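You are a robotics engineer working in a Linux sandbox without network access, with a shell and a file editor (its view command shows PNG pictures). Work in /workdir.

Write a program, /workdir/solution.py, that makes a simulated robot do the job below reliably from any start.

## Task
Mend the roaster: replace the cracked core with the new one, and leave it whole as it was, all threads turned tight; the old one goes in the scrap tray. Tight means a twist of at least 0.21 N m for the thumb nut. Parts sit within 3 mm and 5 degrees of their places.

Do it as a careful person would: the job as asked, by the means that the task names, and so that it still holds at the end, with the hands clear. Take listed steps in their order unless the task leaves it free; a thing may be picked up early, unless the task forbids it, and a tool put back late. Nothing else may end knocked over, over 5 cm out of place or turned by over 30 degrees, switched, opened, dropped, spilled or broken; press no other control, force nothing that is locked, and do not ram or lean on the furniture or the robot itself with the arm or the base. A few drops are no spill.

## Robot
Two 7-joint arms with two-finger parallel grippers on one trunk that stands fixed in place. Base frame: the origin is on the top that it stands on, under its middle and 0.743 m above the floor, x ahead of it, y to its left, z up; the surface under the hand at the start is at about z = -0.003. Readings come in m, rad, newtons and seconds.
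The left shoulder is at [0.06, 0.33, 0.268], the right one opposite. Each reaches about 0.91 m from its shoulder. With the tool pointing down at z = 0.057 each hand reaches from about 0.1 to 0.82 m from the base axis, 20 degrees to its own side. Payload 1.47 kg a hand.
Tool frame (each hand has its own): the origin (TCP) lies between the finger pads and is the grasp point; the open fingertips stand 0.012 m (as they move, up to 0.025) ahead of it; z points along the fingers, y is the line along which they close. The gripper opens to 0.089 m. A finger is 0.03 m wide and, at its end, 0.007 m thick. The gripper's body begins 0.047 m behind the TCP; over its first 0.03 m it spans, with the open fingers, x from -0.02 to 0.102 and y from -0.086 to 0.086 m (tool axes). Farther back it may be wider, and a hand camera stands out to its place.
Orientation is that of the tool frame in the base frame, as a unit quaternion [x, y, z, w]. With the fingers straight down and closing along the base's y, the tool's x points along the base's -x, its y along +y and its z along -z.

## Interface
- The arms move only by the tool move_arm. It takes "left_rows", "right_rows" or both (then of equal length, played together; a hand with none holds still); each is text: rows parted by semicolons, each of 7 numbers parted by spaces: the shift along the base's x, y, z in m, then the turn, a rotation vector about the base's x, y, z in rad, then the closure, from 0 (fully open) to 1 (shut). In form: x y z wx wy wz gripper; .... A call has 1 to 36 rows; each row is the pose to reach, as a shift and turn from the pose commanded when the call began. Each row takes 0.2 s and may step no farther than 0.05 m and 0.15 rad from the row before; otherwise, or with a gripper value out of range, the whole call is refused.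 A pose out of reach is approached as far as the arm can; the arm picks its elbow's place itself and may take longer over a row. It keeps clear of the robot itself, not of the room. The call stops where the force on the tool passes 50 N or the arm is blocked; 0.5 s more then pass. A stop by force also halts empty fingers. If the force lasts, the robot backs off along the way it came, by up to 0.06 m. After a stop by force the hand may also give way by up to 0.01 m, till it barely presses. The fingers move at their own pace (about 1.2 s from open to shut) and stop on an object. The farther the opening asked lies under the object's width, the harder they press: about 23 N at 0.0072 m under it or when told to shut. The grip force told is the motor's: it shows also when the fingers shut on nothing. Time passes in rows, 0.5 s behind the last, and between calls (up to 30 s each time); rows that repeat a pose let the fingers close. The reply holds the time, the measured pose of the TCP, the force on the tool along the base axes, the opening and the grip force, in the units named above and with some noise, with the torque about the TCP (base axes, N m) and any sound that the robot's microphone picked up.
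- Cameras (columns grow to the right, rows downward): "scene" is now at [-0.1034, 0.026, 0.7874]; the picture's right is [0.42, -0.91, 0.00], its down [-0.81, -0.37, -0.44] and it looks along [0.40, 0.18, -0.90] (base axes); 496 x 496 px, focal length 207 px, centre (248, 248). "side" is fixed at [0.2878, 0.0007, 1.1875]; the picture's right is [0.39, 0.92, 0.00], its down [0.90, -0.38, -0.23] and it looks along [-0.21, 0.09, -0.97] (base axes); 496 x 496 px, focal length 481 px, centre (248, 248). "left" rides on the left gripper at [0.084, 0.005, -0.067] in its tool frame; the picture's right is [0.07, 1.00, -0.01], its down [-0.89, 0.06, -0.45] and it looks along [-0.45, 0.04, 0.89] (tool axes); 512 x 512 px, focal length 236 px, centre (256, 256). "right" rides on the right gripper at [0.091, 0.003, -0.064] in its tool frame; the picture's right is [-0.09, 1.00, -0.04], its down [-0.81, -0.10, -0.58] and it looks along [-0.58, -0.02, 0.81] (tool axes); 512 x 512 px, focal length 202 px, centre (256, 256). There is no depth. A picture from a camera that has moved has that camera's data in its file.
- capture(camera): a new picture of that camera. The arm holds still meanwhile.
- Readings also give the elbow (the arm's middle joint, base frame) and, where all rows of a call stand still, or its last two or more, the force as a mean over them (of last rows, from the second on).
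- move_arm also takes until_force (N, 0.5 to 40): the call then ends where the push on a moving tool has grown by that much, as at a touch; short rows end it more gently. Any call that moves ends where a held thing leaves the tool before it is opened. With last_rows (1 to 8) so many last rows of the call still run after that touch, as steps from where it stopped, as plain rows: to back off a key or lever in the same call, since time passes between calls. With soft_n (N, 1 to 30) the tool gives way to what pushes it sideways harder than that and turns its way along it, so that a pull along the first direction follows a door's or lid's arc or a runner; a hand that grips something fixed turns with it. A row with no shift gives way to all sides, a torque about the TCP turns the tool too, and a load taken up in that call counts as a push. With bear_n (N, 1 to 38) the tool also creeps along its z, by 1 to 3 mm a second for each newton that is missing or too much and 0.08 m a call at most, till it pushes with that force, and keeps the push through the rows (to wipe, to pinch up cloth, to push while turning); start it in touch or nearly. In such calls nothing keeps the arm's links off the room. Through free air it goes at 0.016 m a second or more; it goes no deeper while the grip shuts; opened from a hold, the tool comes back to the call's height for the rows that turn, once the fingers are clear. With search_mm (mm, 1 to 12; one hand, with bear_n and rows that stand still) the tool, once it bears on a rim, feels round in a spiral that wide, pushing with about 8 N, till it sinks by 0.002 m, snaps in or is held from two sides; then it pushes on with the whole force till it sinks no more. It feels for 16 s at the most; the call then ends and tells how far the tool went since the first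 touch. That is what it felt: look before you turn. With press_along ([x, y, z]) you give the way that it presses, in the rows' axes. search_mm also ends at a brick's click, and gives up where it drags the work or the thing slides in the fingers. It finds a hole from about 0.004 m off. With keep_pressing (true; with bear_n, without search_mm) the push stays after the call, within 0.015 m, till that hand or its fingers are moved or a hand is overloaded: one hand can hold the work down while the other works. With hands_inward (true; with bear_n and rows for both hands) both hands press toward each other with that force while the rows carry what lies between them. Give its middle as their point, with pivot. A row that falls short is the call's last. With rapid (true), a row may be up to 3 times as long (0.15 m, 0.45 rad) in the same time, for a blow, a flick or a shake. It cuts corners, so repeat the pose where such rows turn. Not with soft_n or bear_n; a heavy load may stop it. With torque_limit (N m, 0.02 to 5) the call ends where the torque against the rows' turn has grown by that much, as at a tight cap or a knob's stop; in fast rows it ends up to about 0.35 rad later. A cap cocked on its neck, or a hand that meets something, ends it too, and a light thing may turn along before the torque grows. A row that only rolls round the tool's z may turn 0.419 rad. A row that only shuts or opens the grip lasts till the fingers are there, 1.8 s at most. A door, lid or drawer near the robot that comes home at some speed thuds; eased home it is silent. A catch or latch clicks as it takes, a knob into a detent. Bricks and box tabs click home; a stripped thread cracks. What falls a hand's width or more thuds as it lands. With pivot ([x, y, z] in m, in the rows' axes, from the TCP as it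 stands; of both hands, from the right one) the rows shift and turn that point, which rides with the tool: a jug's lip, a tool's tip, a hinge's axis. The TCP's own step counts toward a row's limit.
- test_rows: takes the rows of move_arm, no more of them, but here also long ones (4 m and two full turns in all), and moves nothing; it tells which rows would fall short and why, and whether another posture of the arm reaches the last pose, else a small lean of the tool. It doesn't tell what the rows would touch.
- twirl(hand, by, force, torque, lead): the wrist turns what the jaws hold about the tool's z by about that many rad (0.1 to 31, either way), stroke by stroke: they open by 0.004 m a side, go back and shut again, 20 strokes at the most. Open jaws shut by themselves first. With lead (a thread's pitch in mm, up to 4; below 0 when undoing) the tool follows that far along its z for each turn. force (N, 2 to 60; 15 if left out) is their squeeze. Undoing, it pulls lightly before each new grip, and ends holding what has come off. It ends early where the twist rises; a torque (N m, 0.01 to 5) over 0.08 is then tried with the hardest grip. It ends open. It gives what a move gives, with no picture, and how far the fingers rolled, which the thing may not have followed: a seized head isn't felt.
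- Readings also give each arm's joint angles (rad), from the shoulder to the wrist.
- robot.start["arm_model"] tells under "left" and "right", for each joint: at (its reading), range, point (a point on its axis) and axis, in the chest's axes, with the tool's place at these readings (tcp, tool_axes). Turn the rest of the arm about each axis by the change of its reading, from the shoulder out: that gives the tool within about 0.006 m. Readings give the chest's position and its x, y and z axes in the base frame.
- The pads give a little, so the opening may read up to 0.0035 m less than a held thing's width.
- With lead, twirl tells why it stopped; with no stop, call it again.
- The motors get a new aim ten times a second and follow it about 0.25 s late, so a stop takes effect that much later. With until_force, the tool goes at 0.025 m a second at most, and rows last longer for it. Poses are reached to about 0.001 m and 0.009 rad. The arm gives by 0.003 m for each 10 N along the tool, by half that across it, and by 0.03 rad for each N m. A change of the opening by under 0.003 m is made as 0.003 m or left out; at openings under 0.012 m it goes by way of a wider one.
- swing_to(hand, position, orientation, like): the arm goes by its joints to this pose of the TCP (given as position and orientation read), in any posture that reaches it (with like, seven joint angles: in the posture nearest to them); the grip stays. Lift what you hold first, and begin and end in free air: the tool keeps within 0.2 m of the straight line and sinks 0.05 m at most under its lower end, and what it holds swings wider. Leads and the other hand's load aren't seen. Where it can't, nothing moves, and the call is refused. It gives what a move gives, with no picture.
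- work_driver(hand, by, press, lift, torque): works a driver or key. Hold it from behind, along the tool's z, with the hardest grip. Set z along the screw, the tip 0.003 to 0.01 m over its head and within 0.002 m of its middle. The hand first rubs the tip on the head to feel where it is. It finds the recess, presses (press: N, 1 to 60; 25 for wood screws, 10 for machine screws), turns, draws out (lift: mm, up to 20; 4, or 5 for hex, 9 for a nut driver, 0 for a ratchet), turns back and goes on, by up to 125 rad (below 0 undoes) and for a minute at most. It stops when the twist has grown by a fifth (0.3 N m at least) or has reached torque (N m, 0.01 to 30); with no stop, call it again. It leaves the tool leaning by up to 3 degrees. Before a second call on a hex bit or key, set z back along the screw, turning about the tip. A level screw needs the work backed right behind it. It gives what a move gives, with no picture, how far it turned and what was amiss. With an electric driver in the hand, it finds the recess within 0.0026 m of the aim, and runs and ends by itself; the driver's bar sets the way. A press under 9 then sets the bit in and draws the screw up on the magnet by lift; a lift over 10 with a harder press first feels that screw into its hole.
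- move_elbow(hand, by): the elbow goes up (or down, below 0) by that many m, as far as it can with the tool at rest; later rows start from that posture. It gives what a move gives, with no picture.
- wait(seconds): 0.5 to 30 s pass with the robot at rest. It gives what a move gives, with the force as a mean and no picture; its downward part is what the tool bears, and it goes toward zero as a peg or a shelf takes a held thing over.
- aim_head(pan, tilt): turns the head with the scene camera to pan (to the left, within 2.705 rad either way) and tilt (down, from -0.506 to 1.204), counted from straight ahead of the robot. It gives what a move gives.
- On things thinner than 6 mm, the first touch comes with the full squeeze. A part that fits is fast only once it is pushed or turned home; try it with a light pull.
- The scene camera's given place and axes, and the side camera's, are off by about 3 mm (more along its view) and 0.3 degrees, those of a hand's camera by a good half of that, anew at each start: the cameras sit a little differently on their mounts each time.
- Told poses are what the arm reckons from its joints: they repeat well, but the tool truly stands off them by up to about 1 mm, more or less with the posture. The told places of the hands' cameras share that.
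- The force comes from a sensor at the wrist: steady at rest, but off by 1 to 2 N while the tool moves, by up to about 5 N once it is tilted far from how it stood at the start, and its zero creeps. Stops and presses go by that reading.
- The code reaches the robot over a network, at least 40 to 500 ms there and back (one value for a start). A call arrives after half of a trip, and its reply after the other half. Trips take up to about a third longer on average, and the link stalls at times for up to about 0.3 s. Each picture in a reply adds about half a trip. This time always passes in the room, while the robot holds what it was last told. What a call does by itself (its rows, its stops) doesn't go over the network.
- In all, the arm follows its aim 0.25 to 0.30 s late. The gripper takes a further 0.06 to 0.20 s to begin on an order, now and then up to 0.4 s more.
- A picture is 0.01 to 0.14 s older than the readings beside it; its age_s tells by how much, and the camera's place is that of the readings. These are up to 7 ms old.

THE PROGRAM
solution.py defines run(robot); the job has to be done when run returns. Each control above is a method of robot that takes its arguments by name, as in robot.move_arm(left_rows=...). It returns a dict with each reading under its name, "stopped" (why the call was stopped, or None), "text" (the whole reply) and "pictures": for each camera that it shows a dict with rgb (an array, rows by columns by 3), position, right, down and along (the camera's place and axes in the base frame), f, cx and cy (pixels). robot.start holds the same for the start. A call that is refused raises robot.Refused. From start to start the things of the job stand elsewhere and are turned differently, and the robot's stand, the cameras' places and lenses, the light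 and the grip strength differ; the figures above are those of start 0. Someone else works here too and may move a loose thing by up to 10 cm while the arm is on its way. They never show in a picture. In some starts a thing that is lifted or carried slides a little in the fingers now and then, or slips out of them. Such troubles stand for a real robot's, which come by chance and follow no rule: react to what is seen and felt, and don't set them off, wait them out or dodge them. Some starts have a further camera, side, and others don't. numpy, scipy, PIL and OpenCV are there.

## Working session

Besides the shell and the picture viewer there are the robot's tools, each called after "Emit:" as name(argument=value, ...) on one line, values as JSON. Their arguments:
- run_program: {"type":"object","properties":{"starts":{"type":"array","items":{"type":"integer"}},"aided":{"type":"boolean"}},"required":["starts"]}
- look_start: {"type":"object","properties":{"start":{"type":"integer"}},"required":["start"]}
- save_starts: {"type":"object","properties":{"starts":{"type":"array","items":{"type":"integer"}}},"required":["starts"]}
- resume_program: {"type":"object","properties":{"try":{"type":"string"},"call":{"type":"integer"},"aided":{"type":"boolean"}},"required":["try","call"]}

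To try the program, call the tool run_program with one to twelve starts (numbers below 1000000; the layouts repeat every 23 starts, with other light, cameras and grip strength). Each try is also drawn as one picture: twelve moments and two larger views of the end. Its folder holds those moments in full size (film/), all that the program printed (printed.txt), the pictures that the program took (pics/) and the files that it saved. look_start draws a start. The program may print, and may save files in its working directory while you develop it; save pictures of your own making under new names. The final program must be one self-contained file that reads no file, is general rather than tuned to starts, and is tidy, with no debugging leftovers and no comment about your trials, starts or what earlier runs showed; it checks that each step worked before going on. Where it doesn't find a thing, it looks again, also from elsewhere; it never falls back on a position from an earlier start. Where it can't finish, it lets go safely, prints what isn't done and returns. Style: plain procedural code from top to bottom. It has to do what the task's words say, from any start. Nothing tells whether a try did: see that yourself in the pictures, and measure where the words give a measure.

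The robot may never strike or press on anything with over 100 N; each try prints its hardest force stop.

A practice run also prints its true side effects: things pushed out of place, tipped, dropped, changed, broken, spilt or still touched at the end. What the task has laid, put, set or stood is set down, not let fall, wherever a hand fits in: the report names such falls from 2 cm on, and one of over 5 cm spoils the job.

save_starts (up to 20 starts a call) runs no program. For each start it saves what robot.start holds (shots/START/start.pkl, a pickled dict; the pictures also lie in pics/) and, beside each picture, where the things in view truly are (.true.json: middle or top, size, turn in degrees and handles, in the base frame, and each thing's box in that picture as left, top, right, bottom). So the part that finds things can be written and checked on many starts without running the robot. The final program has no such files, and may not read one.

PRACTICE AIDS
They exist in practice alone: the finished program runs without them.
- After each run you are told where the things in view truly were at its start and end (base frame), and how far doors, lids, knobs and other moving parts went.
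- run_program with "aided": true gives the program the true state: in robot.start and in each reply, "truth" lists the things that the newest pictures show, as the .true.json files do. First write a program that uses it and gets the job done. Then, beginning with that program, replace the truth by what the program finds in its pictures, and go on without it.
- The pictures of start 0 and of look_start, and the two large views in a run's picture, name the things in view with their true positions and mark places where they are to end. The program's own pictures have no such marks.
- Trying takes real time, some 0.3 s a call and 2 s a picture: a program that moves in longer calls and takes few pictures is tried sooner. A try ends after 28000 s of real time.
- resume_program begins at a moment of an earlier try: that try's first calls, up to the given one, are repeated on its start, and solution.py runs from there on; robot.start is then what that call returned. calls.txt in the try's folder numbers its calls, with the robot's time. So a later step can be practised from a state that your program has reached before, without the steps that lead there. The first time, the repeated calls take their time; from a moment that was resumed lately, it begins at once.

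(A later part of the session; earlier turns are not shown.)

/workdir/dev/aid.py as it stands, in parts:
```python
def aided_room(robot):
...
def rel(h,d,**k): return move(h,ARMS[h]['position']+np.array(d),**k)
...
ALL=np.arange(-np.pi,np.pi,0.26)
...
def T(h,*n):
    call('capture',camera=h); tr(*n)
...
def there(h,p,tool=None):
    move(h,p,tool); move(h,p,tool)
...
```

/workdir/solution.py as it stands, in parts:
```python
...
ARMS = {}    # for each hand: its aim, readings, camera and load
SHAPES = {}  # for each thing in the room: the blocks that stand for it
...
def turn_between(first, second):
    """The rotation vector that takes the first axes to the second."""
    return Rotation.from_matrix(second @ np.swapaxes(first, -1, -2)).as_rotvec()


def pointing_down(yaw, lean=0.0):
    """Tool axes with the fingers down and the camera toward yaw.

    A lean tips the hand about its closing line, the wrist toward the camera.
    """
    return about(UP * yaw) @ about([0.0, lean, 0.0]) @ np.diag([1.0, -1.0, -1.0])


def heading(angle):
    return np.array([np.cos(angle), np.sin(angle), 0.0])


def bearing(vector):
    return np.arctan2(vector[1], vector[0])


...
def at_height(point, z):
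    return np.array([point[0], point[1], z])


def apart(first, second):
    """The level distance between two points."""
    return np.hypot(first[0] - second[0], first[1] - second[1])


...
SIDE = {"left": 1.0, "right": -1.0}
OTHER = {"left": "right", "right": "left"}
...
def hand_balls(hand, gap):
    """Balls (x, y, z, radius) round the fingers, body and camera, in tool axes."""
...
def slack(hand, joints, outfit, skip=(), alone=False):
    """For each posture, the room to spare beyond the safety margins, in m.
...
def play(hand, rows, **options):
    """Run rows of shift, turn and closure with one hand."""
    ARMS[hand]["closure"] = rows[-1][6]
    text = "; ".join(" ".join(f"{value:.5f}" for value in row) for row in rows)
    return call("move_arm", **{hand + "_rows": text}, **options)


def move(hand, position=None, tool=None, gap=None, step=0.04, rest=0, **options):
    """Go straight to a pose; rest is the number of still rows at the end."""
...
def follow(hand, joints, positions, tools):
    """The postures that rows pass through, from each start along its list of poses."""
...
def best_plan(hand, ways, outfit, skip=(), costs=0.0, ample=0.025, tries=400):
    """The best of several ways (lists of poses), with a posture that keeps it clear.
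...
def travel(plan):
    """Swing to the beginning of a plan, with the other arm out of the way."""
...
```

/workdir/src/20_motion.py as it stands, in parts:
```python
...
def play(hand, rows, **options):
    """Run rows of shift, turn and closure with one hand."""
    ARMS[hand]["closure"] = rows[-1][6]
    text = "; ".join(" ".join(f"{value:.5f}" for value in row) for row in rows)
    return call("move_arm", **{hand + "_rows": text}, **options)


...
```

```bash
cd /workdir; grep -v capture runs/012_start2/printed.txt | grep -v swing_to | grep -v '0.21, 0.07, 0.004' | sed 's/stopped in row/row/; s/the force on the tool//; s/; the commanded.*//; s/move_arm //; s/.0.026, 0.026, 0.015.//' | cut -c1-250 | head -170
```

```text
#1 261.9 wait right cpu0.8 [0.3393,-0.3573,0.4319] yaw3.14 F[-0.44,-0.06,0.27] M[0.01,-0.08,0.] g0.0888/0.0 {'seconds': 0.5}  
plan 0.02165495899319649 [ 1.9  -0.18 -0.79  2.69 -0.23  0.59 -1.31] [ 2.    0.06 -0.83  2.72  0.12  0.39 -1.56]
#3 264.9 left [0.2015,0.02,0.0336] yaw-2.61 F[0.,-0.1,0.2] M[0.02,-0.01,0.01] g0.0399/0.1   
#4 265.9 left [0.2005,0.0207,0.0335] yaw-2.62 F[0.1,-0.3,0.4] M[0.05,0.,0.] g0.0399/0.2   
#5 267.0 left [0.2009,0.019,0.0236] yaw-2.62 F[0.2,-0.2,0.2] M[0.05,0.02,-0.02] g0.0399/0.0   
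#6 268.6 left [0.2009,0.0193,0.0235] yaw-2.62 F[0.01,-0.08,0.18] M[0.02,0.02,0.] g0.0248/28.0   
     T thumb nut [0.201, 0.019, 0.004] 18.0 1 [-0.004, 0.012] 
#8 270.2 left [0.2014,0.0193,0.0734] yaw-2.62 F[0.2,-0.3,-0.3] M[0.05,0.01,0.01] g0.0248/28.0   
     T thumb nut [0.201, 0.019, 0.054] 18.0 1 [0.046, 0.061] 
0.025 [[ 1.66 -0.18 -0.32  2.22 -0.06  1.09  2.39]
 [ 2.05 -0.16 -0.71  2.29 -0.13  0.97 -2.76]]
     T thumb nut [0.164, -0.075, 0.208] -134.0 1 [0.2, 0.216] 
PROBE thumb nut 0.003
#13 278.8 left [0.1665,-0.0773,0.2029] yaw1.02 F[0.,-0.3,-0.1] M[0.05,-0.01,0.] g0.0248/28.2   
#14 279.8 left [0.1664,-0.0772,0.2029] yaw1.01 F[0.2,-0.3,-0.3] M[0.04,0.02,0.] g0.0248/27.6   
#15 281.5 left [0.1663,-0.0777,0.1981] yaw1.01 F[0.2,0.,0.7] M[0.05,0.02,0.01] g0.0248/27.6 {'until_force': 3} row 5 (left hand):  changed by as much as was asked
    depth 0.010099999999999998
     T thumb nut [0.167, -0.078, 0.179] -134.0 1 [0.171, 0.186] 
     T roaster base [0.173, -0.145, 0.084] -78.0 0 [-0.004, 0.171] [0.163, 0.175, 0.175]
#17 282.9 left [0.1662,-0.0769,0.2032] yaw1.01 F[0.3,-0.1,-0.6] M[0.04,0.04,-0.01] g0.0248/27.9   
PROBE thumb nut 0.002
#18 284.0 left [0.1652,-0.0769,0.2029] yaw1.01 F[0.2,0.,-0.5] M[0.,0.02,-0.01] g0.0248/28.1   
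#19 285.0 left [0.1658,-0.0757,0.2027] yaw1.02 F[0.1,-0.1,-0.5] M[0.03,0.02,-0.02] g0.0248/28.0   
#20 286.7 left [0.1656,-0.076,0.198] yaw1.02 F[0.1,-0.3,0.3] M[0.,0.,0.02] g0.0248/27.8 {'until_force': 3} row 5 (left hand):  changed by as much as was asked
    depth 0.010000000000000009
     T thumb nut [0.166, -0.076, 0.179] -133.0 1 [0.171, 0.186] 
     T roaster base [0.173, -0.145, 0.084] -78.0 0 [-0.004, 0.171] [0.163, 0.175, 0.175]
#22 288.2 left [0.1663,-0.0761,0.2034] yaw1.02 F[-0.5,0.,-0.6] M[0.01,-0.06,0.01] g0.0248/27.8   
PROBE thumb nut 0.001
#23 289.3 left [0.1645,-0.0751,0.2027] yaw1.01 F[0.2,-0.1,-0.5] M[0.03,0.03,0.] g0.0248/27.7   
#24 290.3 left [0.1648,-0.0766,0.2027] yaw1.02 F[0.2,-0.3,-0.3] M[0.07,0.02,0.01] g0.0248/28.6   
#25 292.0 left [0.1646,-0.0764,0.1976] yaw1.02 F[-0.2,0.2,0.6] M[0.05,0.,0.] g0.0248/28.0 {'until_force': 3} row 5 (left hand):  changed by as much as was asked
    depth 0.009599999999999997
     T thumb nut [0.165, -0.076, 0.178] -133.0 1 [0.171, 0.186] 
     T roaster base [0.173, -0.145, 0.084] -78.0 0 [-0.004, 0.171] [0.163, 0.175, 0.175]
#27 293.4 left [0.1648,-0.0762,0.2036] yaw1.02 F[0.1,-0.1,-0.2] M[0.03,0.01,0.] g0.0248/28.3   
PROBE thumb nut 0
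#28 294.4 left [0.164,-0.0752,0.2029] yaw1.01 F[-0.1,-0.1,-0.3] M[0.03,-0.02,0.] g0.0248/28.1   
#29 295.7 left [0.164,-0.0753,0.2029] yaw1.02 F[0.,-0.2,-0.4] M[0.05,0.,0.01] g0.0248/27.8   
#30 297.7 left [0.164,-0.0748,0.1936] yaw1.02 F[0.1,-0.5,0.3] M[0.09,0.05,0.] g0.0248/27.3 {'until_force': 3} row 6 (left hand):  changed by as much as was asked
    depth 0.005599999999999994
     T thumb nut [0.164, -0.075, 0.174] -133.0 0 [0.166, 0.182] 
     T roaster base [0.173, -0.145, 0.084] -78.0 0 [-0.004, 0.171] [0.163, 0.175, 0.175]
#32 301.9 left [0.1641,-0.0746,0.1925] yaw2.11 F[1.4,3.4,2.9] M[0.08,0.04,0.03] g0.0248/27.7 {'torque_limit': 0.15, 'bear_n': 4}  
     T thumb nut [0.164, -0.075, 0.173] -72.0 0 [0.166, 0.181] 
#34 307.9 left [0.1633,-0.0753,0.1907] yaw1.03 F[-1.3,0.7,0.] M[0.02,0.05,0.02] g0.0251/28.2   
#35 311.8 left [0.1641,-0.0754,0.1899] yaw2.10 F[-1.3,2.4,4.] M[0.06,0.05,0.03] g0.0248/27.5 {'torque_limit': 0.15, 'bear_n': 4}  
     T thumb nut [0.164, -0.075, 0.172] -11.0 0 [0.165, 0.18] 
#37 317.8 left [0.1637,-0.0753,0.1883] yaw1.02 F[-1.7,1.,0.1] M[0.04,0.05,0.04] g0.0251/27.8   
#38 321.2 left [0.164,-0.0751,0.1872] yaw2.10 F[1.2,3.4,0.6] M[0.02,0.04,0.03] g0.0251/27.3 {'torque_limit': 0.15}  
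     T thumb nut [0.164, -0.075, 0.172] 50.0 0 [0.164, 0.179] 
#40 326.9 left [0.1635,-0.0755,0.1868] yaw1.02 F[-1.7,1.3,0.1] M[0.03,0.06,0.04] g0.0251/27.7   
#41 330.4 left [0.164,-0.0752,0.1862] yaw2.10 F[0.1,1.9,0.1] M[0.03,0.02,0.04] g0.0251/28.1 {'torque_limit': 0.15}  
     T thumb nut [0.164, -0.075, 0.171] 112.0 0 [0.163, 0.178] 
#43 336.0 left [0.1635,-0.0755,0.1868] yaw1.02 F[-0.1,0.2,0.5] M[0.02,0.02,0.03] g0.0251/27.8   
#44 339.4 left [0.1642,-0.0753,0.1857] yaw2.10 F[0.9,0.6,0.] M[0.04,0.04,0.] g0.0251/27.6 {'torque_limit': 0.15}  
     T thumb nut [0.164, -0.075, 0.17] 173.0 0 [0.162, 0.178] 
#46 344.6 left [0.1637,-0.075,0.1857] yaw1.02 F[-1.9,1.4,0.6] M[0.06,0.05,0.03] g0.0251/28.0   
#47 348.1 left [0.164,-0.0751,0.1848] yaw2.10 F[1.1,3.4,0.5] M[-0.03,0.02,0.01] g0.0251/28.4 {'torque_limit': 0.15}  
     T thumb nut [0.164, -0.075, 0.169] -125.0 0 [0.162, 0.177] 
#49 353.8 left [0.1632,-0.0756,0.1851] yaw1.02 F[0.6,-0.5,0.4] M[0.,0.04,0.02] g0.0251/27.5   
#50 357.6 left [0.1642,-0.0755,0.185] yaw2.10 F[2.3,-1.1,1.6] M[0.04,0.05,0.01] g0.0251/27.8 {'torque_limit': 0.15}  
     T thumb nut [0.164, -0.075, 0.168] -64.0 0 [0.161, 0.176] 
#52 363.0 left [0.1633,-0.0756,0.1852] yaw1.02 F[-1.5,1.4,1.8] M[-0.02,0.,0.03] g0.0257/28.0   
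#53 366.9 left [0.1645,-0.0754,0.1849] yaw2.10 F[-0.6,1.3,2.9] M[-0.01,0.02,0.03] g0.0257/28.0 {'torque_limit': 0.15}  
     T thumb nut [0.164, -0.075, 0.168] -2.0 0 [0.16, 0.175] 
#55 372.5 left [0.1636,-0.075,0.185] yaw1.02 F[-1.8,1.2,4.8] M[-0.01,-0.07,-0.02] g0.0257/27.8   
#56 373.8 left [0.1639,-0.0747,0.1849] yaw0.57 F[1.,-0.4,1.1] M[-0.09,0.04,-0.03] g0.0248/27.3 {'torque_limit': 0.15} row 3 (left hand): the torque grew by the amount asked
     T thumb nut [0.164, -0.075, 0.168] -13.0 0 [0.16, 0.175] 
t: 373.8
left_position: [0.1639, -0.0747, 0.1849]
left_orientation: [0.959, 0.283, -0.001, 0.001]
left_wrist_force: [1.0, -0.4, 1.1]
left_moment: [-0.09, 0.04, -0.03]
left_finger_gap: 0.0248
left_grip_force: 27.3
left_joint angles: [1.025, -0.127, 0.286, 2.306, 0.045, 0.956, 1.859]
left_elbow: [0.054, 0.311, 0.5651]
right_position: [0.3392, -0.3573, 0.4319]
right_orientation: [0.001, 1.0, 0.0, 0.0]
right_wrist_force: [-0.5, -0.1, 0.5]
right_moment: [0.0, -0.09, -0.01]
right_finger_gap: 0.0888
right_grip_force: 0.1
right_joint angles: [1.314, -0.962, -0.614, 1.92, -0.553, 2.018, -2.47]
right_elbow: [0.0349, -0.5462, 0.471]
left joints allow a turn about the tool's z of: [4.887, -1.222]
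chest position: [0.0, 0.0002, 0.2681]
chest axes: [[1.0, 0.0, 0.0], [0.0, 1.0, 0.0], [0.0, 0.0, 1.0]]
head pan, tilt: [-0.538, 1.201]
row 3 (left hand): the torque grew by the amount asked
#58 375.4 wait right [0.3392,-0.3573,0.4319] yaw3.14 F[-0.52,0.02,0.39] M[0.01,-0.09,0.] g0.0888/0.1 {'seconds': 0.5}  
#59 376.9 left [0.1639,-0.0747,0.1849] yaw0.51 F[0.67,0.4,0.19] M[0.01,-0.02,0.05] g0.0248/27.7   
     T thumb nut [0.164, -0.075, 0.168] -17.0 0 [0.16, 0.175] 
#61 378.7 left [0.1639,-0.0747,0.1849] yaw0.45 F[0.29,-0.12,0.1] M[0.02,0.03,0.05] g0.0248/28.1   
     T thumb nut [0.164, -0.075, 0.168] -20.0 0 [0.16, 0.175] 
#63 380.5 left [0.1639,-0.0747,0.1849] yaw0.39 F[-0.15,-0.11,0.15] M[0.02,-0.02,0.05] g0.0248/28.2   
     T thumb nut [0.164, -0.075, 0.168] -23.0 0 [0.16, 0.175] 
#65 382.4 left [0.1639,-0.0747,0.1849] yaw0.34 F[0.08,-0.03,0.16] M[-0.02,0.01,0.05] g0.0248/27.6   
     T thumb nut [0.164, -0.075, 0.168] -27.0 0 [0.16, 0.175] 
#67 384.1 left [0.1639,-0.0747,0.1848] yaw0.27 F[0.24,0.12,0.26] M[-0.04,0.03,0.04] g0.0248/27.8   
     T thumb nut [0.164, -0.075, 0.168] -30.0 0 [0.16, 0.175] 
#69 386.0 left [0.1639,-0.0747,0.1848] yaw0.22 F[0.02,-0.05,0.19] M[0.,0.,0.05] g0.0248/28.2   
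     T thumb nut [0.164, -0.075, 0.168] -33.0 0 [0.16, 0.175] 
#71 402.3 twirl left [0.1638,-0.0749,0.1851] yaw-0.29 F[0.13,0.26,0.06] M[-0.03,-0.01,0.01] g0.0376/0.0 {'by': 1.0, 'force': 30, 'torque': 0.3, 'lead': 1}  {'fingers rolled': 0.995, 'strokes': 2}
t: 402.3
left_position: [0.1638, -0.0749, 0.1851]
left_orientation: [0.989, -0.145, 0.002, 0.001]
left_wrist_force: [0.1, 0.2, 0.1]
left_mean force: [0.13, 0.26, 0.06]
left_moment: [-0.03, -0.01, 0.01]
left_finger_gap: 0.0376
left_grip_force: 0.0
left_joint angles: [0.941, -0.133, 0.37, 2.306, 0.054, 0.955, 0.986]
left_elbow: [0.0499, 0.3109, 0.5648]
right_position: [0.3393, -0.3573, 0.4319]
right_orientation: [0.001, 1.0, 0.0, 0.0]
right_wrist_force: [-0.6, -0.1, 0.4]
right_mean force: [-0.49, -0.09, 0.36]
right_moment: [0.02, -0.12, 0.0]
right_finger_gap: 0.0888
right_grip_force: 0.1
right_joint angles: [1.314, -0.962, -0.614, 1.92, -0.553, 2.018, -2.47]
right_elbow: [0.0349, -0.5462, 0.471]
chest position: [0.0, 0.0002, 0.2681]
chest axes: [[1.0, 0.0, 0.0], [0.0, 1.0, 0.0], [0.0, 0.0, 1.0]]
head pan, tilt: [-0.538, 1.201]
fingers rolled: 0.995
strokes: 2
     T thumb nut [0.164, -0.075, 0.167] -91.0 0 [0.16, 0.175] 
#73 403.8 left [0.1638,-0.0749,0.1851] yaw-0.29 F[0.08,0.26,0.05] M[0.,-0.01,0.] g0.0409/0.2   
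     T thumb nut [0.164, -0.075, 0.167] -91.0 0 [0.16, 0.175] 
#75 405.3 left [0.1643,-0.075,0.2351] yaw-0.29 F[-0.1,0.1,0.2] M[0.,-0.03,-0.01] g0.0409/0.0   
     T thumb nut [0.164, -0.075, 0.167] -91.0 0 [0.16, 0.175] 
plan 0.025 [ 0.98 -0.27  0.08  2.83  0.04  0.58 -1.6 ] [ 0.96 -0.07  0.09  2.85  0.02  0.36 -1.59]
#79 412.5 left [0.2095,0.0697,0.0334] yaw-2.62 F[0.,-0.3,0.2] M[0.05,-0.01,0.] g0.0409/0.1   
#80 413.5 left [0.2111,0.0703,0.0332] yaw-2.63 F[0.,-0.1,0.2] M[0.04,-0.01,0.01] g0.0409/0.1   
#81 414.5 left [0.2086,0.07,0.0243] yaw-2.63 F[0.,0.,0.] M[0.02,-0.02,0.02] g0.0409/0.1   
#82 416.2 left [0.2086,0.07,0.0244] yaw-2.63 F[-0.03,-0.07,0.23] M[0.,-0.03,0.01] g0.0257/27.2   
     T thumb nut [0.164, -0.075, 0.167] -91.0 0 [0.16, 0.175] 
#84 417.8 left [0.2095,0.0699,0.0738] yaw-2.63 F[0.2,-0.1,-0.5] M[0.02,0.03,0.01] g0.0257/28.3   
     T thumb nut [0.164, -0.075, 0.167] -91.0 0 [0.16, 0.175] 
     T thumb nut [0.21, 0.07, 0.053] 27.0 0 [0.046, 0.061] 
0.00856020242328873 [[ 1.47  0.3  -0.17  1.66  0.05  1.18  2.83]
 [ 0.89  0.37  0.51  1.73 -0.2   1.09 -2.2 ]]
     T thumb nut [0.164, -0.075, 0.167] -91.0 0 [0.16, 0.175] 
     T thumb nut [0.194, -0.213, 0.208] -94.0 0 [0.2, 0.215] 
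PROBE thumb nut 0.001
#91 430.3 left [0.1957,-0.2116,0.2028] yaw1.53 F[-0.1,-0.1,-0.5] M[0.02,-0.02,0.01] g0.0257/27.9   
#92 431.3 left [0.1951,-0.2128,0.2033] yaw1.53 F[-0.1,0.1,-0.4] M[0.,-0.01,0.] g0.0257/27.4   
#93 433.1 left [0.1953,-0.2126,0.1985] yaw1.53 F[0.,0.,0.6] M[0.02,-0.01,0.] g0.0257/27.9 {'until_force': 3} row 5 (left hand):  changed by as much as was asked
    depth 0.01050000000000001
     T thumb nut [0.164, -0.075, 0.167] -91.0 0 [0.16, 0.175] 
     T thumb nut [0.196, -0.213, 0.179] -95.0 0 [0.171, 0.186] 
     T roaster base [0.173, -0.145, 0.084] -78.0 0 [-0.004, 0.171] [0.163, 0.175, 0.175]
#95 434.5 left [0.1951,-0.2123,0.2031] yaw1.54 F[0.,0.,-0.5] M[0.02,0.,0.] g0.0257/28.1   
#96 436.3 left [0.1945,-0.212,0.1977] yaw1.54 F[-0.2,0.7,-0.1] M[0.04,0.02,0.] g0.0257/27.6 {'until_force': 3} row 5 (left hand):  changed by as much as was asked
#97 439.4 left [0.1934,-0.2128,0.1959] yaw-2.14 F[-2.5,0.3,2.6] M[0.,0.04,0.01] g0.0257/27.9 {'torque_limit': 0.15, 'bear_n': 4}  {'left hand out of reach, approached as far as the arm can': "row 10 (row 10: the arm would meet the robot's body; short
     T thumb nut [0.164, -0.075, 0.167] -90.0 0 [0.16, 0.175] 
     T thumb nut [0.194, -0.212, 0.176] 55.0 1 [0.168, 0.184] 
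#99 444.3 left [0.1947,-0.2126,0.1945] yaw2.24 F[0.1,0.,-0.1] M[0.01,0.01,0.] g0.0343/0.1   {'left hand out of reach, approached as far as the arm can': "row 13 (row 13: the arm would meet the robot's body; short by 0.0 m and 0.419 rad)"}
#100 447.7 left [0.1945,-0.2119,0.1937] yaw-2.11 F[-2.,3.5,3.3] M[0.06,0.07,0.01] g0.0257/28.4 {'torque_limit': 0.15, 'bear_n': 4}  {'left hand out of reach, approached as far as the arm can': "row 11 (row 11: the arm would meet the robot's body; sho
     T thumb nut [0.164, -0.075, 0.167] -90.0 0 [0.16, 0.175] 
     T thumb nut [0.194, -0.213, 0.175] 175.0 0 [0.168, 0.183] 
#102 452.2 left [0.1945,-0.2127,0.1935] yaw2.25 F[-0.1,0.2,-0.1] M[-0.04,-0.02,0.] g0.0343/0.1   {'left hand out of reach, approached as far as the arm can': "row 12 (row 12: the arm would meet the robot's body; short by 0.0 m and 0.052 rad)"}
#103 455.4 left [0.1946,-0.2117,0.1932] yaw-2.12 F[-1.9,4.5,4.4] M[0.07,0.05,0.] g0.0248/27.9 {'torque_limit': 0.15}  {'left hand out of reach, approached as far as the arm can': 'row 12 (row 12: the arm would meet the other arm; short by 0.0 m and 0
     T thumb nut [0.163, -0.076, 0.167] -89.0 0 [0.16, 0.175] 
     T thumb nut [0.194, -0.213, 0.175] -48.0 3 [0.167, 0.184] 
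#105 459.9 left [0.1946,-0.2125,0.1918] yaw2.25 F[-0.2,0.,0.] M[0.01,-0.05,0.01] g0.0337/0.0   {'left hand out of reach, approached as far as the arm can': "row 13 (row 13: the arm would meet the robot's body; short by 0.0 m and 0.436 rad)"}
#106 463.0 left [0.1943,-0.2124,0.1902] yaw-2.11 F[-2.3,0.7,0.1] M[0.,-0.04,0.09] g0.0251/28.2 {'torque_limit': 0.15}  {'left hand out of reach, approached as far as the arm can': 'row 11 (row 11: the arm would meet the other arm; short by 0.0 m and 
```

```bash
cd /workdir && grep -v capture runs/012_start2/printed.txt | grep -v '0.075, 0.167' | sed -n '/^#85/,/^#133/p' | grep -v '0.163, -0.076' | sed 's/stopped in row/row/; s/the force on the tool//; s/; the commanded.*//; s/move_arm //; s/.0.026, 0.026, 0.015.//; s/left hand out of reach, approached as far as the arm can//' | cut -c1-230 | awk 'NR<8 || NR>28'
```

```text
(no output)
```

```bash
cd /workdir && cat runs/012_start2/printed.txt | sed -n '/^#85/,/^#133/p' | grep -v capture | grep -v '0.075, 0.167' | grep -v '0.163, -0.076' | sed 's/stopped in row/row/; s/the force on the tool//; s/; the commanded.*//; s/move_arm //; s/.0.026, 0.026, 0.015.//; s/left hand out of reach, approached as far as the arm can//' | cut -c1-230 | awk 'NR<8 || NR>22'
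```

```text
     T thumb nut [0.21, 0.07, 0.053] 27.0 0 [0.046, 0.061] 
0.00856020242328873 [[ 1.47  0.3  -0.17  1.66  0.05  1.18  2.83]
 [ 0.89  0.37  0.51  1.73 -0.2   1.09 -2.2 ]]
#86 420.1 swing_to right [0.3158,-0.4285,0.4803] yaw-2.48 F[-0.7,-0.1,0.6] M[0.01,-0.1,-0.01] g0.0888/0.0 q[1.58,-1.12,-0.52,1.67,-0.72,2.39,-3.04] dq0.609   
#87 421.7 swing_to left [0.2095,0.07,0.2038] yaw-2.63 F[-0.1,0.3,-0.3] M[-0.04,-0.02,0.] g0.0257/27.8 q[0.98,-0.57,0.07,2.63,0.04,1.09,-1.61] dq0.002   
#88 427.7 swing_to left [0.1942,-0.2127,0.2673] yaw1.54 F[0.1,-0.2,-0.3] M[0.02,0.01,0.01] g0.0257/28.2 q[1.43,0.28,-0.12,1.57,0.03,1.29,2.85] dq0.053   
#89 428.8 swing_to left [0.1934,-0.2124,0.2282] yaw1.54 F[0.1,-0.1,-0.6] M[0.02,0.,0.] g0.0257/28.0 q[1.43,0.3,-0.11,1.66,0.04,1.18,2.85] dq0.058   
#102 452.2 left [0.1945,-0.2127,0.1935] yaw2.25 F[-0.1,0.2,-0.1] M[-0.04,-0.02,0.] g0.0343/0.1   {'': "row 12 (row 12: the arm would meet the robot's body; short by 0.0 m and 0.052 rad)"}
#103 455.4 left [0.1946,-0.2117,0.1932] yaw-2.12 F[-1.9,4.5,4.4] M[0.07,0.05,0.] g0.0248/27.9 {'torque_limit': 0.15}  {'': 'row 12 (row 12: the arm would meet the other arm; short by 0.0 m and 0.436 rad)'}
     T thumb nut [0.194, -0.213, 0.175] -48.0 3 [0.167, 0.184] 
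#105 459.9 left [0.1946,-0.2125,0.1918] yaw2.25 F[-0.2,0.,0.] M[0.01,-0.05,0.01] g0.0337/0.0   {'': "row 13 (row 13: the arm would meet the robot's body; short by 0.0 m and 0.436 rad)"}
#106 463.0 left [0.1943,-0.2124,0.1902] yaw-2.11 F[-2.3,0.7,0.1] M[0.,-0.04,0.09] g0.0251/28.2 {'torque_limit': 0.15}  {'': 'row 11 (row 11: the arm would meet the other arm; short by 0.0 m and 0.052 rad)'}
     T thumb nut [0.194, -0.213, 0.174] 85.0 0 [0.166, 0.181] 
#108 467.1 left [0.1947,-0.2123,0.1907] yaw2.25 F[0.,-0.2,-0.3] M[0.05,0.,-0.01] g0.034/0.1   {'': "row 12 (row 12: the arm would meet the robot's body; short by 0.0 m and 0.052 rad)"}
#109 471.4 left [0.1947,-0.212,0.1907] yaw-2.11 F[-2.2,1.7,1.] M[-0.02,0.01,0.07] g0.0257/27.7 {'torque_limit': 0.15}  {'': 'row 11 (row 11: the arm would meet the other arm; short by 0.0 m and 0.052 rad)'}
     T thumb nut [0.195, -0.213, 0.173] -151.0 0 [0.166, 0.181] 
#111 475.6 left [0.1948,-0.2127,0.1905] yaw2.25 F[0.1,-0.1,-0.2] M[0.03,0.01,-0.01] g0.0343/0.1   {'': "row 12 (row 12: the arm would meet the robot's body; short by 0.0 m and 0.052 rad)"}
#112 479.4 left [0.1944,-0.2123,0.1895] yaw-2.11 F[-2.7,1.6,0.8] M[0.01,-0.02,0.08] g0.0248/27.6 {'torque_limit': 0.15}  {'': 'row 11 (row 11: the arm would meet the other arm; short by 0.0 m and 0.052 rad)'}
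     T thumb nut [0.195, -0.213, 0.173] -16.0 0 [0.165, 0.18] 
#114 483.2 left [0.1945,-0.213,0.1904] yaw2.25 F[0.2,-0.2,-0.1] M[0.04,0.01,0.] g0.0337/0.1   {'': "row 12 (row 12: the arm would meet the robot's body; short by 0.0 m and 0.052 rad)"}
#115 487.5 left [0.1946,-0.2124,0.1895] yaw-2.11 F[-0.5,-1.,0.] M[0.09,0.04,0.07] g0.0248/27.6 {'torque_limit': 0.15}  {'': 'row 11 (row 11: the arm would meet the other arm; short by 0.0 m and 0.052 rad)'}
     T thumb nut [0.195, -0.213, 0.172] 108.0 0 [0.164, 0.18] 
#117 491.5 left [0.195,-0.2129,0.1892] yaw2.25 F[0.3,0.1,0.2] M[-0.01,0.02,0.01] g0.034/0.1   {'': "row 12 (row 12: the arm would meet the robot's body; short by 0.0 m and 0.052 rad)"}
#118 495.8 left [0.1945,-0.2121,0.1885] yaw-2.10 F[-0.5,2.3,0.6] M[0.,-0.06,0.03] g0.0251/27.8 {'torque_limit': 0.15}  {'': 'row 11 (row 11: the arm would meet the other arm; short by 0.0 m and 0.052 rad)'}
     T thumb nut [0.195, -0.213, 0.171] -125.0 0 [0.164, 0.179] 
#120 499.8 left [0.1949,-0.2128,0.189] yaw2.25 F[0.1,-0.1,0.2] M[0.03,0.,0.01] g0.034/0.0   {'': "row 12 (row 12: the arm would meet the robot's body; short by 0.0 m and 0.052 rad)"}
#121 504.0 left [0.1946,-0.2125,0.1879] yaw-2.09 F[0.2,-0.2,-0.1] M[0.05,0.01,0.04] g0.0248/27.9 {'torque_limit': 0.15}  {'': 'row 11 (row 11: the arm would meet the other arm; short by 0.0 m and 0.052 rad)'}
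     T thumb nut [0.195, -0.213, 0.171] 15.0 0 [0.163, 0.178] 
#123 507.9 left [0.1937,-0.213,0.188] yaw2.25 F[-0.4,-0.1,0.] M[0.02,-0.03,0.01] g0.0337/0.1   {'': "row 12 (row 12: the arm would meet the robot's body; short by 0.0 m and 0.052 rad)"}
#124 512.5 left [0.1944,-0.2126,0.1873] yaw-2.10 F[0.4,-0.3,0.1] M[0.1,0.04,0.08] g0.0248/28.0 {'torque_limit': 0.15}  {'': 'row 11 (row 11: the arm would meet the other arm; short by 0.0 m and 0.052 rad)'}
     T thumb nut [0.195, -0.213, 0.17] 138.0 0 [0.163, 0.178] 
#126 516.6 left [0.1951,-0.2128,0.1871] yaw2.25 F[-0.2,0.,0.] M[-0.01,-0.04,0.] g0.0337/0.0   {'': "row 12 (row 12: the arm would meet the robot's body; short by 0.0 m and 0.052 rad)"}
#127 519.2 left [0.1943,-0.2127,0.1871] yaw0.52 F[0.3,0.,-0.1] M[0.04,0.01,-0.05] g0.0251/27.7 {'torque_limit': 0.15} row 5 (left hand): the torque grew by the amount asked
     T thumb nut [0.195, -0.213, 0.17] 51.0 0 [0.162, 0.178] 
t: 519.2
left_position: [0.1943, -0.2127, 0.1871]
left_orientation: [0.967, 0.255, 0.001, 0.002]
left_wrist_force: [0.3, 0.0, -0.1]
left_moment: [0.04, 0.01, -0.05]
left_finger_gap: 0.0251
left_grip_force: 27.7
left_joint angles: [2.192, 0.574, -1.072, 1.712, 0.539, 1.183, 1.491]
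left_elbow: [-0.008, 0.1571, 0.4999]
right_position: [0.3158, -0.4286, 0.4803]
right_orientation: [-0.322, 0.947, 0.001, 0.0]
right_wrist_force: [-0.4, 0.1, 0.4]
right_moment: [-0.01, -0.06, -0.01]
right_finger_gap: 0.0888
right_grip_force: 0.1
right_joint angles: [1.574, -1.122, -0.522, 1.67, -0.721, 2.395, -3.04]
right_elbow: [0.0871, -0.5739, 0.4359]
left joints allow a turn about the tool's z of: [2.443, -1.571]
chest position: [0.0, 0.0002, 0.2681]
chest axes: [[1.0, 0.0, 0.0], [0.0, 1.0, 0.0], [0.0, 0.0, 1.0]]
head pan, tilt: [-0.538, 1.201]
row 5 (left hand): the torque grew by the amount asked
#129 520.8 wait right [0.3158,-0.4286,0.4803] yaw-2.49 F[-0.37,0.02,0.34] M[0.02,-0.08,0.] g0.0888/0.0 {'seconds': 0.5}  
#130 527.5 left [0.1943,-0.2126,0.187] yaw-0.44 F[-0.2,0.2,0.3] M[0.05,-0.02,0.08] g0.0251/27.8 {'torque_limit': 0.3}  
     T thumb nut [0.195, -0.213, 0.17] 0.0 0 [0.162, 0.177] 
#132 529.1 wait right [0.3158,-0.4286,0.4803] yaw-2.49 F[-0.4,-0.07,0.32] M[-0.01,-0.07,0.] g0.0888/0.1 {'seconds': 0.5}  
#133 530.7 left [0.1944,-0.2126,0.1869] yaw-0.44 F[-0.06,-0.14,0.18] M[0.05,-0.01,-0.01] g0.0399/0.1   
```

```bash
cd /workdir && cat > dev/e7.py <<'E'
def run(robot):
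    c,s,yw=aided_room(robot); z0=c[2]; h='left' if c[1]<0 else 'right'; sh=ARMS[OTHER[h]]['shoulder']
    nuts=sorted([c+heading(yw)*.0728*s*k for k in (1,-1)],key=lambda p:-apart(p,sh))
    z=z0+.171*s+.0275; p=nuts[0]; amp=2.5
    move(h,gap=.036)
    ways=[[(at_height(p,z+.04),pointing_down(y)),(at_height(p,z),pointing_down(y))]+[(at_height(p,z),pointing_down(y-amp*k/3)) for k in (1,2,3)] for y in ALL]
    pl=best_plan(h,ways,hand_balls(h,0.036),('roaster',)); print(pl['room'],pl['sweep'][[0,-1]].round(2)); travel(pl); T(h,'thumb nut'); tool=pl['way'][0][1]
    # how near may the hand go
    A=ARMS[h]; u=at_height(p-sh,0); u/=np.linalg.norm(u)
    for dy in (0,.6,1.2,1.57,2.0,2.5,3.14):
      for sg in (1,-1):
        tl=pointing_down(bearing(u)+dy*sg); tn=turn_between(A['tool'],tl)
        if abs(A['joints'][6]+SIDE[h]*tn[2]*.9)>2.9: continue
        ds=np.arange(.21,.07,-.004)
        rows='; '.join(' '.join('%.5f'%v for v in [*(at_height(sh+u*d,z)-A['position']),*tn,A['closure']]) for d in ds)
        r=robot.test_rows(**{h+'_rows':rows}); 
        sw,ok=follow(h,A['joints'],np.array([[A['position']]+[at_height(sh+u*d,z) for d in ds]]),np.array([[A['tool']]+[tl]*len(ds)]))
        keep=dict(SHAPES); [SHAPES.pop(k) for k in keep if k!='table']
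        sl=slack(h,sw[0,-len(ds):],hand_balls(h,.036)); SHAPES.update(keep)
        print('NEAR',dy*sg,'my first bad row',np.argmax(sl<0)+1,r['text'][:300].replace('\n',' | '))
    there(h,at_height(p,z+.02),tool); there(h,at_height(p,z),tool); move(h,gap=0)
    for k in range(24):
        r=play(h,[[0,0,0,0,0,-.1,1]]*2)
        if k%4==3: T(h,'thumb nut','roaster base')
        if 'heard' in r: break
    move(h,gap=.036); rel(h,[0,0,.05]); T(h,'thumb nut')
E
cat src/*.py dev/trace.py dev/aid.py dev/e7.py > solution.py
```

```text
(no output)
```

Emit:
run_program(starts=[1,17], aided=true)

```text
start 1: the program ran to its end; ended at 49 s after 56 calls; force stops 0; side effects: none; picture: runs/013_start1/film.png
truly, at the start (base frame, m): roaster base middle [0.039, 0.17, 0.079], turned 88.0 degrees; new core middle [0.091, -0.233, 0.051], turned 100.0 degrees; roaster jacket middle [0.034, 0.17, 0.097], turned 88.0 degrees; clamp yoke middle [0.034, 0.17, 0.149], turned 88.0 degrees; roaster lid middle [0.034, 0.17, 0.184], turned 88.0 degrees; thumb nut middle [0.032, 0.101, 0.162], turned 88.0 degrees; thumb nut middle [0.036, 0.239, 0.162], turned 88.0 degrees; scrap tray top [0.032, 0.492, -0.003], turned 96.0 degrees
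truly, at the end (base frame, m): roaster base middle [0.039, 0.169, 0.079], turned 87.0 degrees; new core middle [0.091, -0.233, 0.051], turned 100.0 degrees; roaster jacket middle [0.033, 0.169, 0.097], turned 87.0 degrees; clamp yoke middle [0.033, 0.169, 0.149], turned 87.0 degrees; roaster lid middle [0.033, 0.169, 0.184], turned 87.0 degrees; thumb nut middle [0.029, 0.1, 0.162], turned 63.0 degrees; thumb nut middle [0.037, 0.238, 0.162], turned 87.0 degrees; scrap tray top [0.032, 0.492, -0.003], turned 96.0 degrees; leaflet middle [-0.229, 0.099, 0.129], turned 100.0 degrees; scrap tray middle [0.032, 0.492, 0.008], turned 96.0 degrees
aw1.02 F[3.4,-1.,0.] M[0.02,0.,0.12] g0.0248/27.6   
#27 33.1 move_arm right [0.0307,0.1006,0.1808] yaw0.92 F[2.9,-0.6,0.] M[0.,-0.03,0.13] g0.0243/27.7   
#28 35.0 move_arm right [0.0306,0.1008,0.1809] yaw0.82 F[0.4,0.3,0.] M[0.02,0.11,0.14] g0.0243/27.8   
#29 36.0 move_arm right [0.03,0.1002,0.1807] yaw0.72 F[-2.2,-0.4,-0.2] M[0.1,0.07,0.25] g0.0248/27.7   
#30 None capture right   {'taken': ''}
     T thumb nut [0.03, 0.1, 0.162] 64.0 0 [0.154, 0.169] [0.025, 0.025, 0.015]
     T thumb nut [0.037, 0.239, 0.162] 87.0 0 [0.154, 0.169] [0.025, 0.025, 0.015]
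     T roaster base [0.039, 0.169, 0.079] 87.0 0 [-0.008, 0.165] [0.161, 0.172, 0.172]
#31 37.3 move_arm right [0.0311,0.1007,0.1808] yaw0.63 F[-1.9,0.7,-0.5] M[0.04,0.04,0.16] g0.0251/27.2   
#32 38.4 move_arm right [0.0313,0.1008,0.1808] yaw0.52 F[-0.1,1.5,-0.7] M[0.04,-0.02,0.09] g0.0251/28.2   
#33 39.4 move_arm right [0.0307,0.1004,0.1808] yaw0.42 F[-2.2,0.4,-0.5] M[-0.05,-0.08,0.01] g0.0248/27.4   
#34 40.7 move_arm right [0.0312,0.1006,0.1809] yaw0.32 F[0.8,1.5,-0.4] M[0.02,-0.05,0.12] g0.0243/27.5   
#35 None capture right   {'taken': ''}
     T thumb nut [0.03, 0.1, 0.162] 64.0 0 [0.154, 0.169] [0.025, 0.025, 0.015]
     T thumb nut [0.037, 0.239, 0.162] 87.0 0 [0.154, 0.169] [0.025, 0.025, 0.015]
     T roaster base [0.039, 0.169, 0.079] 87.0 0 [-0.008, 0.165] [0.161, 0.172, 0.172]
#36 41.9 move_arm right [0.0303,0.1005,0.181] yaw0.23 F[-1.6,1.,-0.8] M[0.05,0.02,0.31] g0.0248/28.1   
#37 43.0 move_arm right [0.0309,0.1006,0.1808] yaw0.12 F[-2.6,0.1,-0.5] M[-0.03,0.,0.17] g0.0251/28.1   
#38 44.2 move_arm right [0.0317,0.1004,0.1808] yaw0.02 F[1.1,1.1,-1.] M[0.01,-0.06,0.05] g0.0251/28.1   
#39 45.3 move_arm right [0.0301,0.1002,0.1806] yaw-0.08 F[-1.6,0.5,-0.6] M[-0.03,-0.04,0.07] g0.0248/27.8   
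#40 None capture right   {'taken': ''}
     T thumb nut [0.029, 0.1, 0.162] 63.0 0 [0.154, 0.169] [0.025, 0.025, 0.015]
     T thumb nut [0.037, 0.238, 0.162] 87.0 0 [0.154, 0.169] [0.025, 0.025, 0.015]
     T roaster base [0.039, 0.169, 0.079] 87.0 0 [-0.008, 0.165] [0.161, 0.172, 0.172]
#41 47.5 move_arm right [0.0308,0.1014,0.1817] yaw-0.08 F[-0.31,0.03,-0.97] M[0.,-0.02,0.01] g0.0356/0.1   
#42 48.6 move_arm right [0.0309,0.1007,0.2319] yaw-0.08 F[-0.2,0.2,-0.2] M[-0.03,-0.03,0.01] g0.0356/0.0   
#43 None capture right   {'taken': ''}
     T thumb nut [0.029, 0.1, 0.162] 63.0 0 [0.154, 0.169] [0.025, 0.025, 0.015]
     T thumb nut [0.037, 0.238, 0.162] 87.0 0 [0.154, 0.169] [0.025, 0.025, 0.015]

start 17: the program ran to its end; ended at 52 s after 55 calls; force stops 0; side effects: none; picture: runs/013_start17/film.png
truly, at the start (base frame, m): roaster base middle [0.108, -0.156, 0.079], turned -106.0 degrees; new core middle [0.152, 0.2, 0.051], turned -59.0 degrees; roaster jacket middle [0.114, -0.158, 0.098], turned -106.0 degrees; clamp yoke middle [0.114, -0.158, 0.151], turned -106.0 degrees; roaster lid middle [0.114, -0.158, 0.185], turned -106.0 degrees; thumb nut middle [0.133, -0.091, 0.163], turned -106.0 degrees; thumb nut middle [0.095, -0.225, 0.163], turned -106.0 degrees; scrap tray top [0.038, -0.561, -0.004], turned -85.0 degrees; leaflet middle [0.363, -0.212, 0.12], turned -107.0 degrees; scrap tray middle [0.038, -0.561, 0.007], turned -85.0 degrees; wire basket middle [0.46, 0.145, 0.048], turned -83.0 degrees
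truly, at the end (base frame, m): roaster base middle [0.108, -0.156, 0.079], turned -106.0 degrees; new core middle [0.152, 0.2, 0.051], turned -59.0 degrees; roaster jacket middle [0.114, -0.158, 0.098], turned -106.0 degrees; clamp yoke middle [0.114, -0.158, 0.15], turned -106.0 degrees; roaster lid middle [0.114, -0.158, 0.185], turned -106.0 degrees; thumb nut middle [0.133, -0.091, 0.163], turned -121.0 degrees; thumb nut middle [0.095, -0.225, 0.163], turned -106.0 degrees; scrap tray top [0.038, -0.561, -0.004], turned -85.0 degrees; leaflet middle [0.363, -0.212, 0.12], turned -107.0 degrees; scrap tray middle [0.038, -0.561, 0.007], turned -85.0 degrees
43/27.5   
#25 34.9 move_arm left [0.1335,-0.0905,0.1848] yaw-2.98 F[0.1,0.2,0.2] M[0.02,-0.04,0.27] g0.0253/27.8   
#26 36.1 move_arm left [0.1336,-0.0906,0.1848] yaw-3.08 F[0.,0.,-0.1] M[0.04,-0.02,0.21] g0.0253/28.5   
#27 37.3 move_arm left [0.1337,-0.0906,0.1847] yaw3.10 F[0.1,-0.7,-0.4] M[0.05,0.01,0.04] g0.0253/28.0   
#28 None capture left   {'taken': ''}
     T thumb nut [0.133, -0.091, 0.163] -121.0 0 [0.156, 0.171] [0.025, 0.025, 0.015]
     T thumb nut [0.095, -0.225, 0.163] -106.0 0 [0.156, 0.171] [0.025, 0.025, 0.015]
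     T roaster base [0.108, -0.156, 0.079] -106.0 0 [-0.007, 0.166] [0.162, 0.174, 0.174]
#29 39.0 move_arm left [0.1337,-0.0907,0.1847] yaw3.00 F[1.7,-1.7,-0.4] M[-0.03,-0.05,0.06] g0.0253/27.9   
#30 40.2 move_arm left [0.1335,-0.0908,0.1846] yaw2.90 F[0.4,-0.7,-0.4] M[-0.03,0.,0.09] g0.0248/28.3   
#31 41.4 move_arm left [0.1335,-0.0908,0.1846] yaw2.80 F[0.3,-0.3,-0.1] M[-0.01,0.06,0.18] g0.0248/28.1   
#32 42.6 move_arm left [0.1333,-0.0909,0.1846] yaw2.70 F[-0.5,-0.6,0.] M[0.1,-0.04,0.14] g0.0253/28.0   
#33 None capture left   {'taken': ''}
     T thumb nut [0.133, -0.091, 0.163] -121.0 0 [0.156, 0.171] [0.025, 0.025, 0.015]
     T thumb nut [0.095, -0.225, 0.163] -106.0 0 [0.156, 0.171] [0.025, 0.025, 0.015]
     T roaster base [0.108, -0.156, 0.079] -106.0 0 [-0.007, 0.166] [0.162, 0.174, 0.174]
#34 44.3 move_arm left [0.1334,-0.091,0.1846] yaw2.60 F[-0.2,-0.5,-0.3] M[-0.02,0.05,0.08] g0.0256/27.9   
#35 45.5 move_arm left [0.1332,-0.0909,0.1846] yaw2.50 F[1.6,-1.3,-0.6] M[0.04,-0.12,0.05] g0.0253/28.0   
#36 46.7 move_arm left [0.1326,-0.0907,0.1844] yaw2.40 F[0.2,-0.1,-0.5] M[-0.06,0.08,-0.03] g0.0248/28.3   
#37 47.9 move_arm left [0.1327,-0.0909,0.1844] yaw2.30 F[-0.1,-0.4,-0.5] M[-0.01,-0.04,0.13] g0.0248/28.0   
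#38 None capture left   {'taken': ''}
     T thumb nut [0.133, -0.091, 0.163] -121.0 0 [0.156, 0.171] [0.025, 0.025, 0.015]
     T thumb nut [0.095, -0.225, 0.163] -106.0 0 [0.156, 0.171] [0.025, 0.025, 0.015]
     T roaster base [0.108, -0.156, 0.079] -106.0 0 [-0.007, 0.166] [0.162, 0.174, 0.174]
#39 49.8 move_arm left [0.1328,-0.0909,0.1843] yaw2.30 F[-0.04,-0.17,-0.48] M[0.01,-0.02,0.] g0.036/0.0   
#40 51.1 move_arm left [0.1336,-0.0905,0.2352] yaw2.30 F[0.,0.2,-0.6] M[-0.03,0.,0.] g0.036/0.1   
#41 None capture left   {'taken': ''}
     T thumb nut [0.133, -0.091, 0.163] -121.0 0 [0.156, 0.171] [0.025, 0.025, 0.015]
     T thumb nut [0.095, -0.225, 0.163] -106.0 0 [0.156, 0.171] [0.025, 0.025, 0.015]
```

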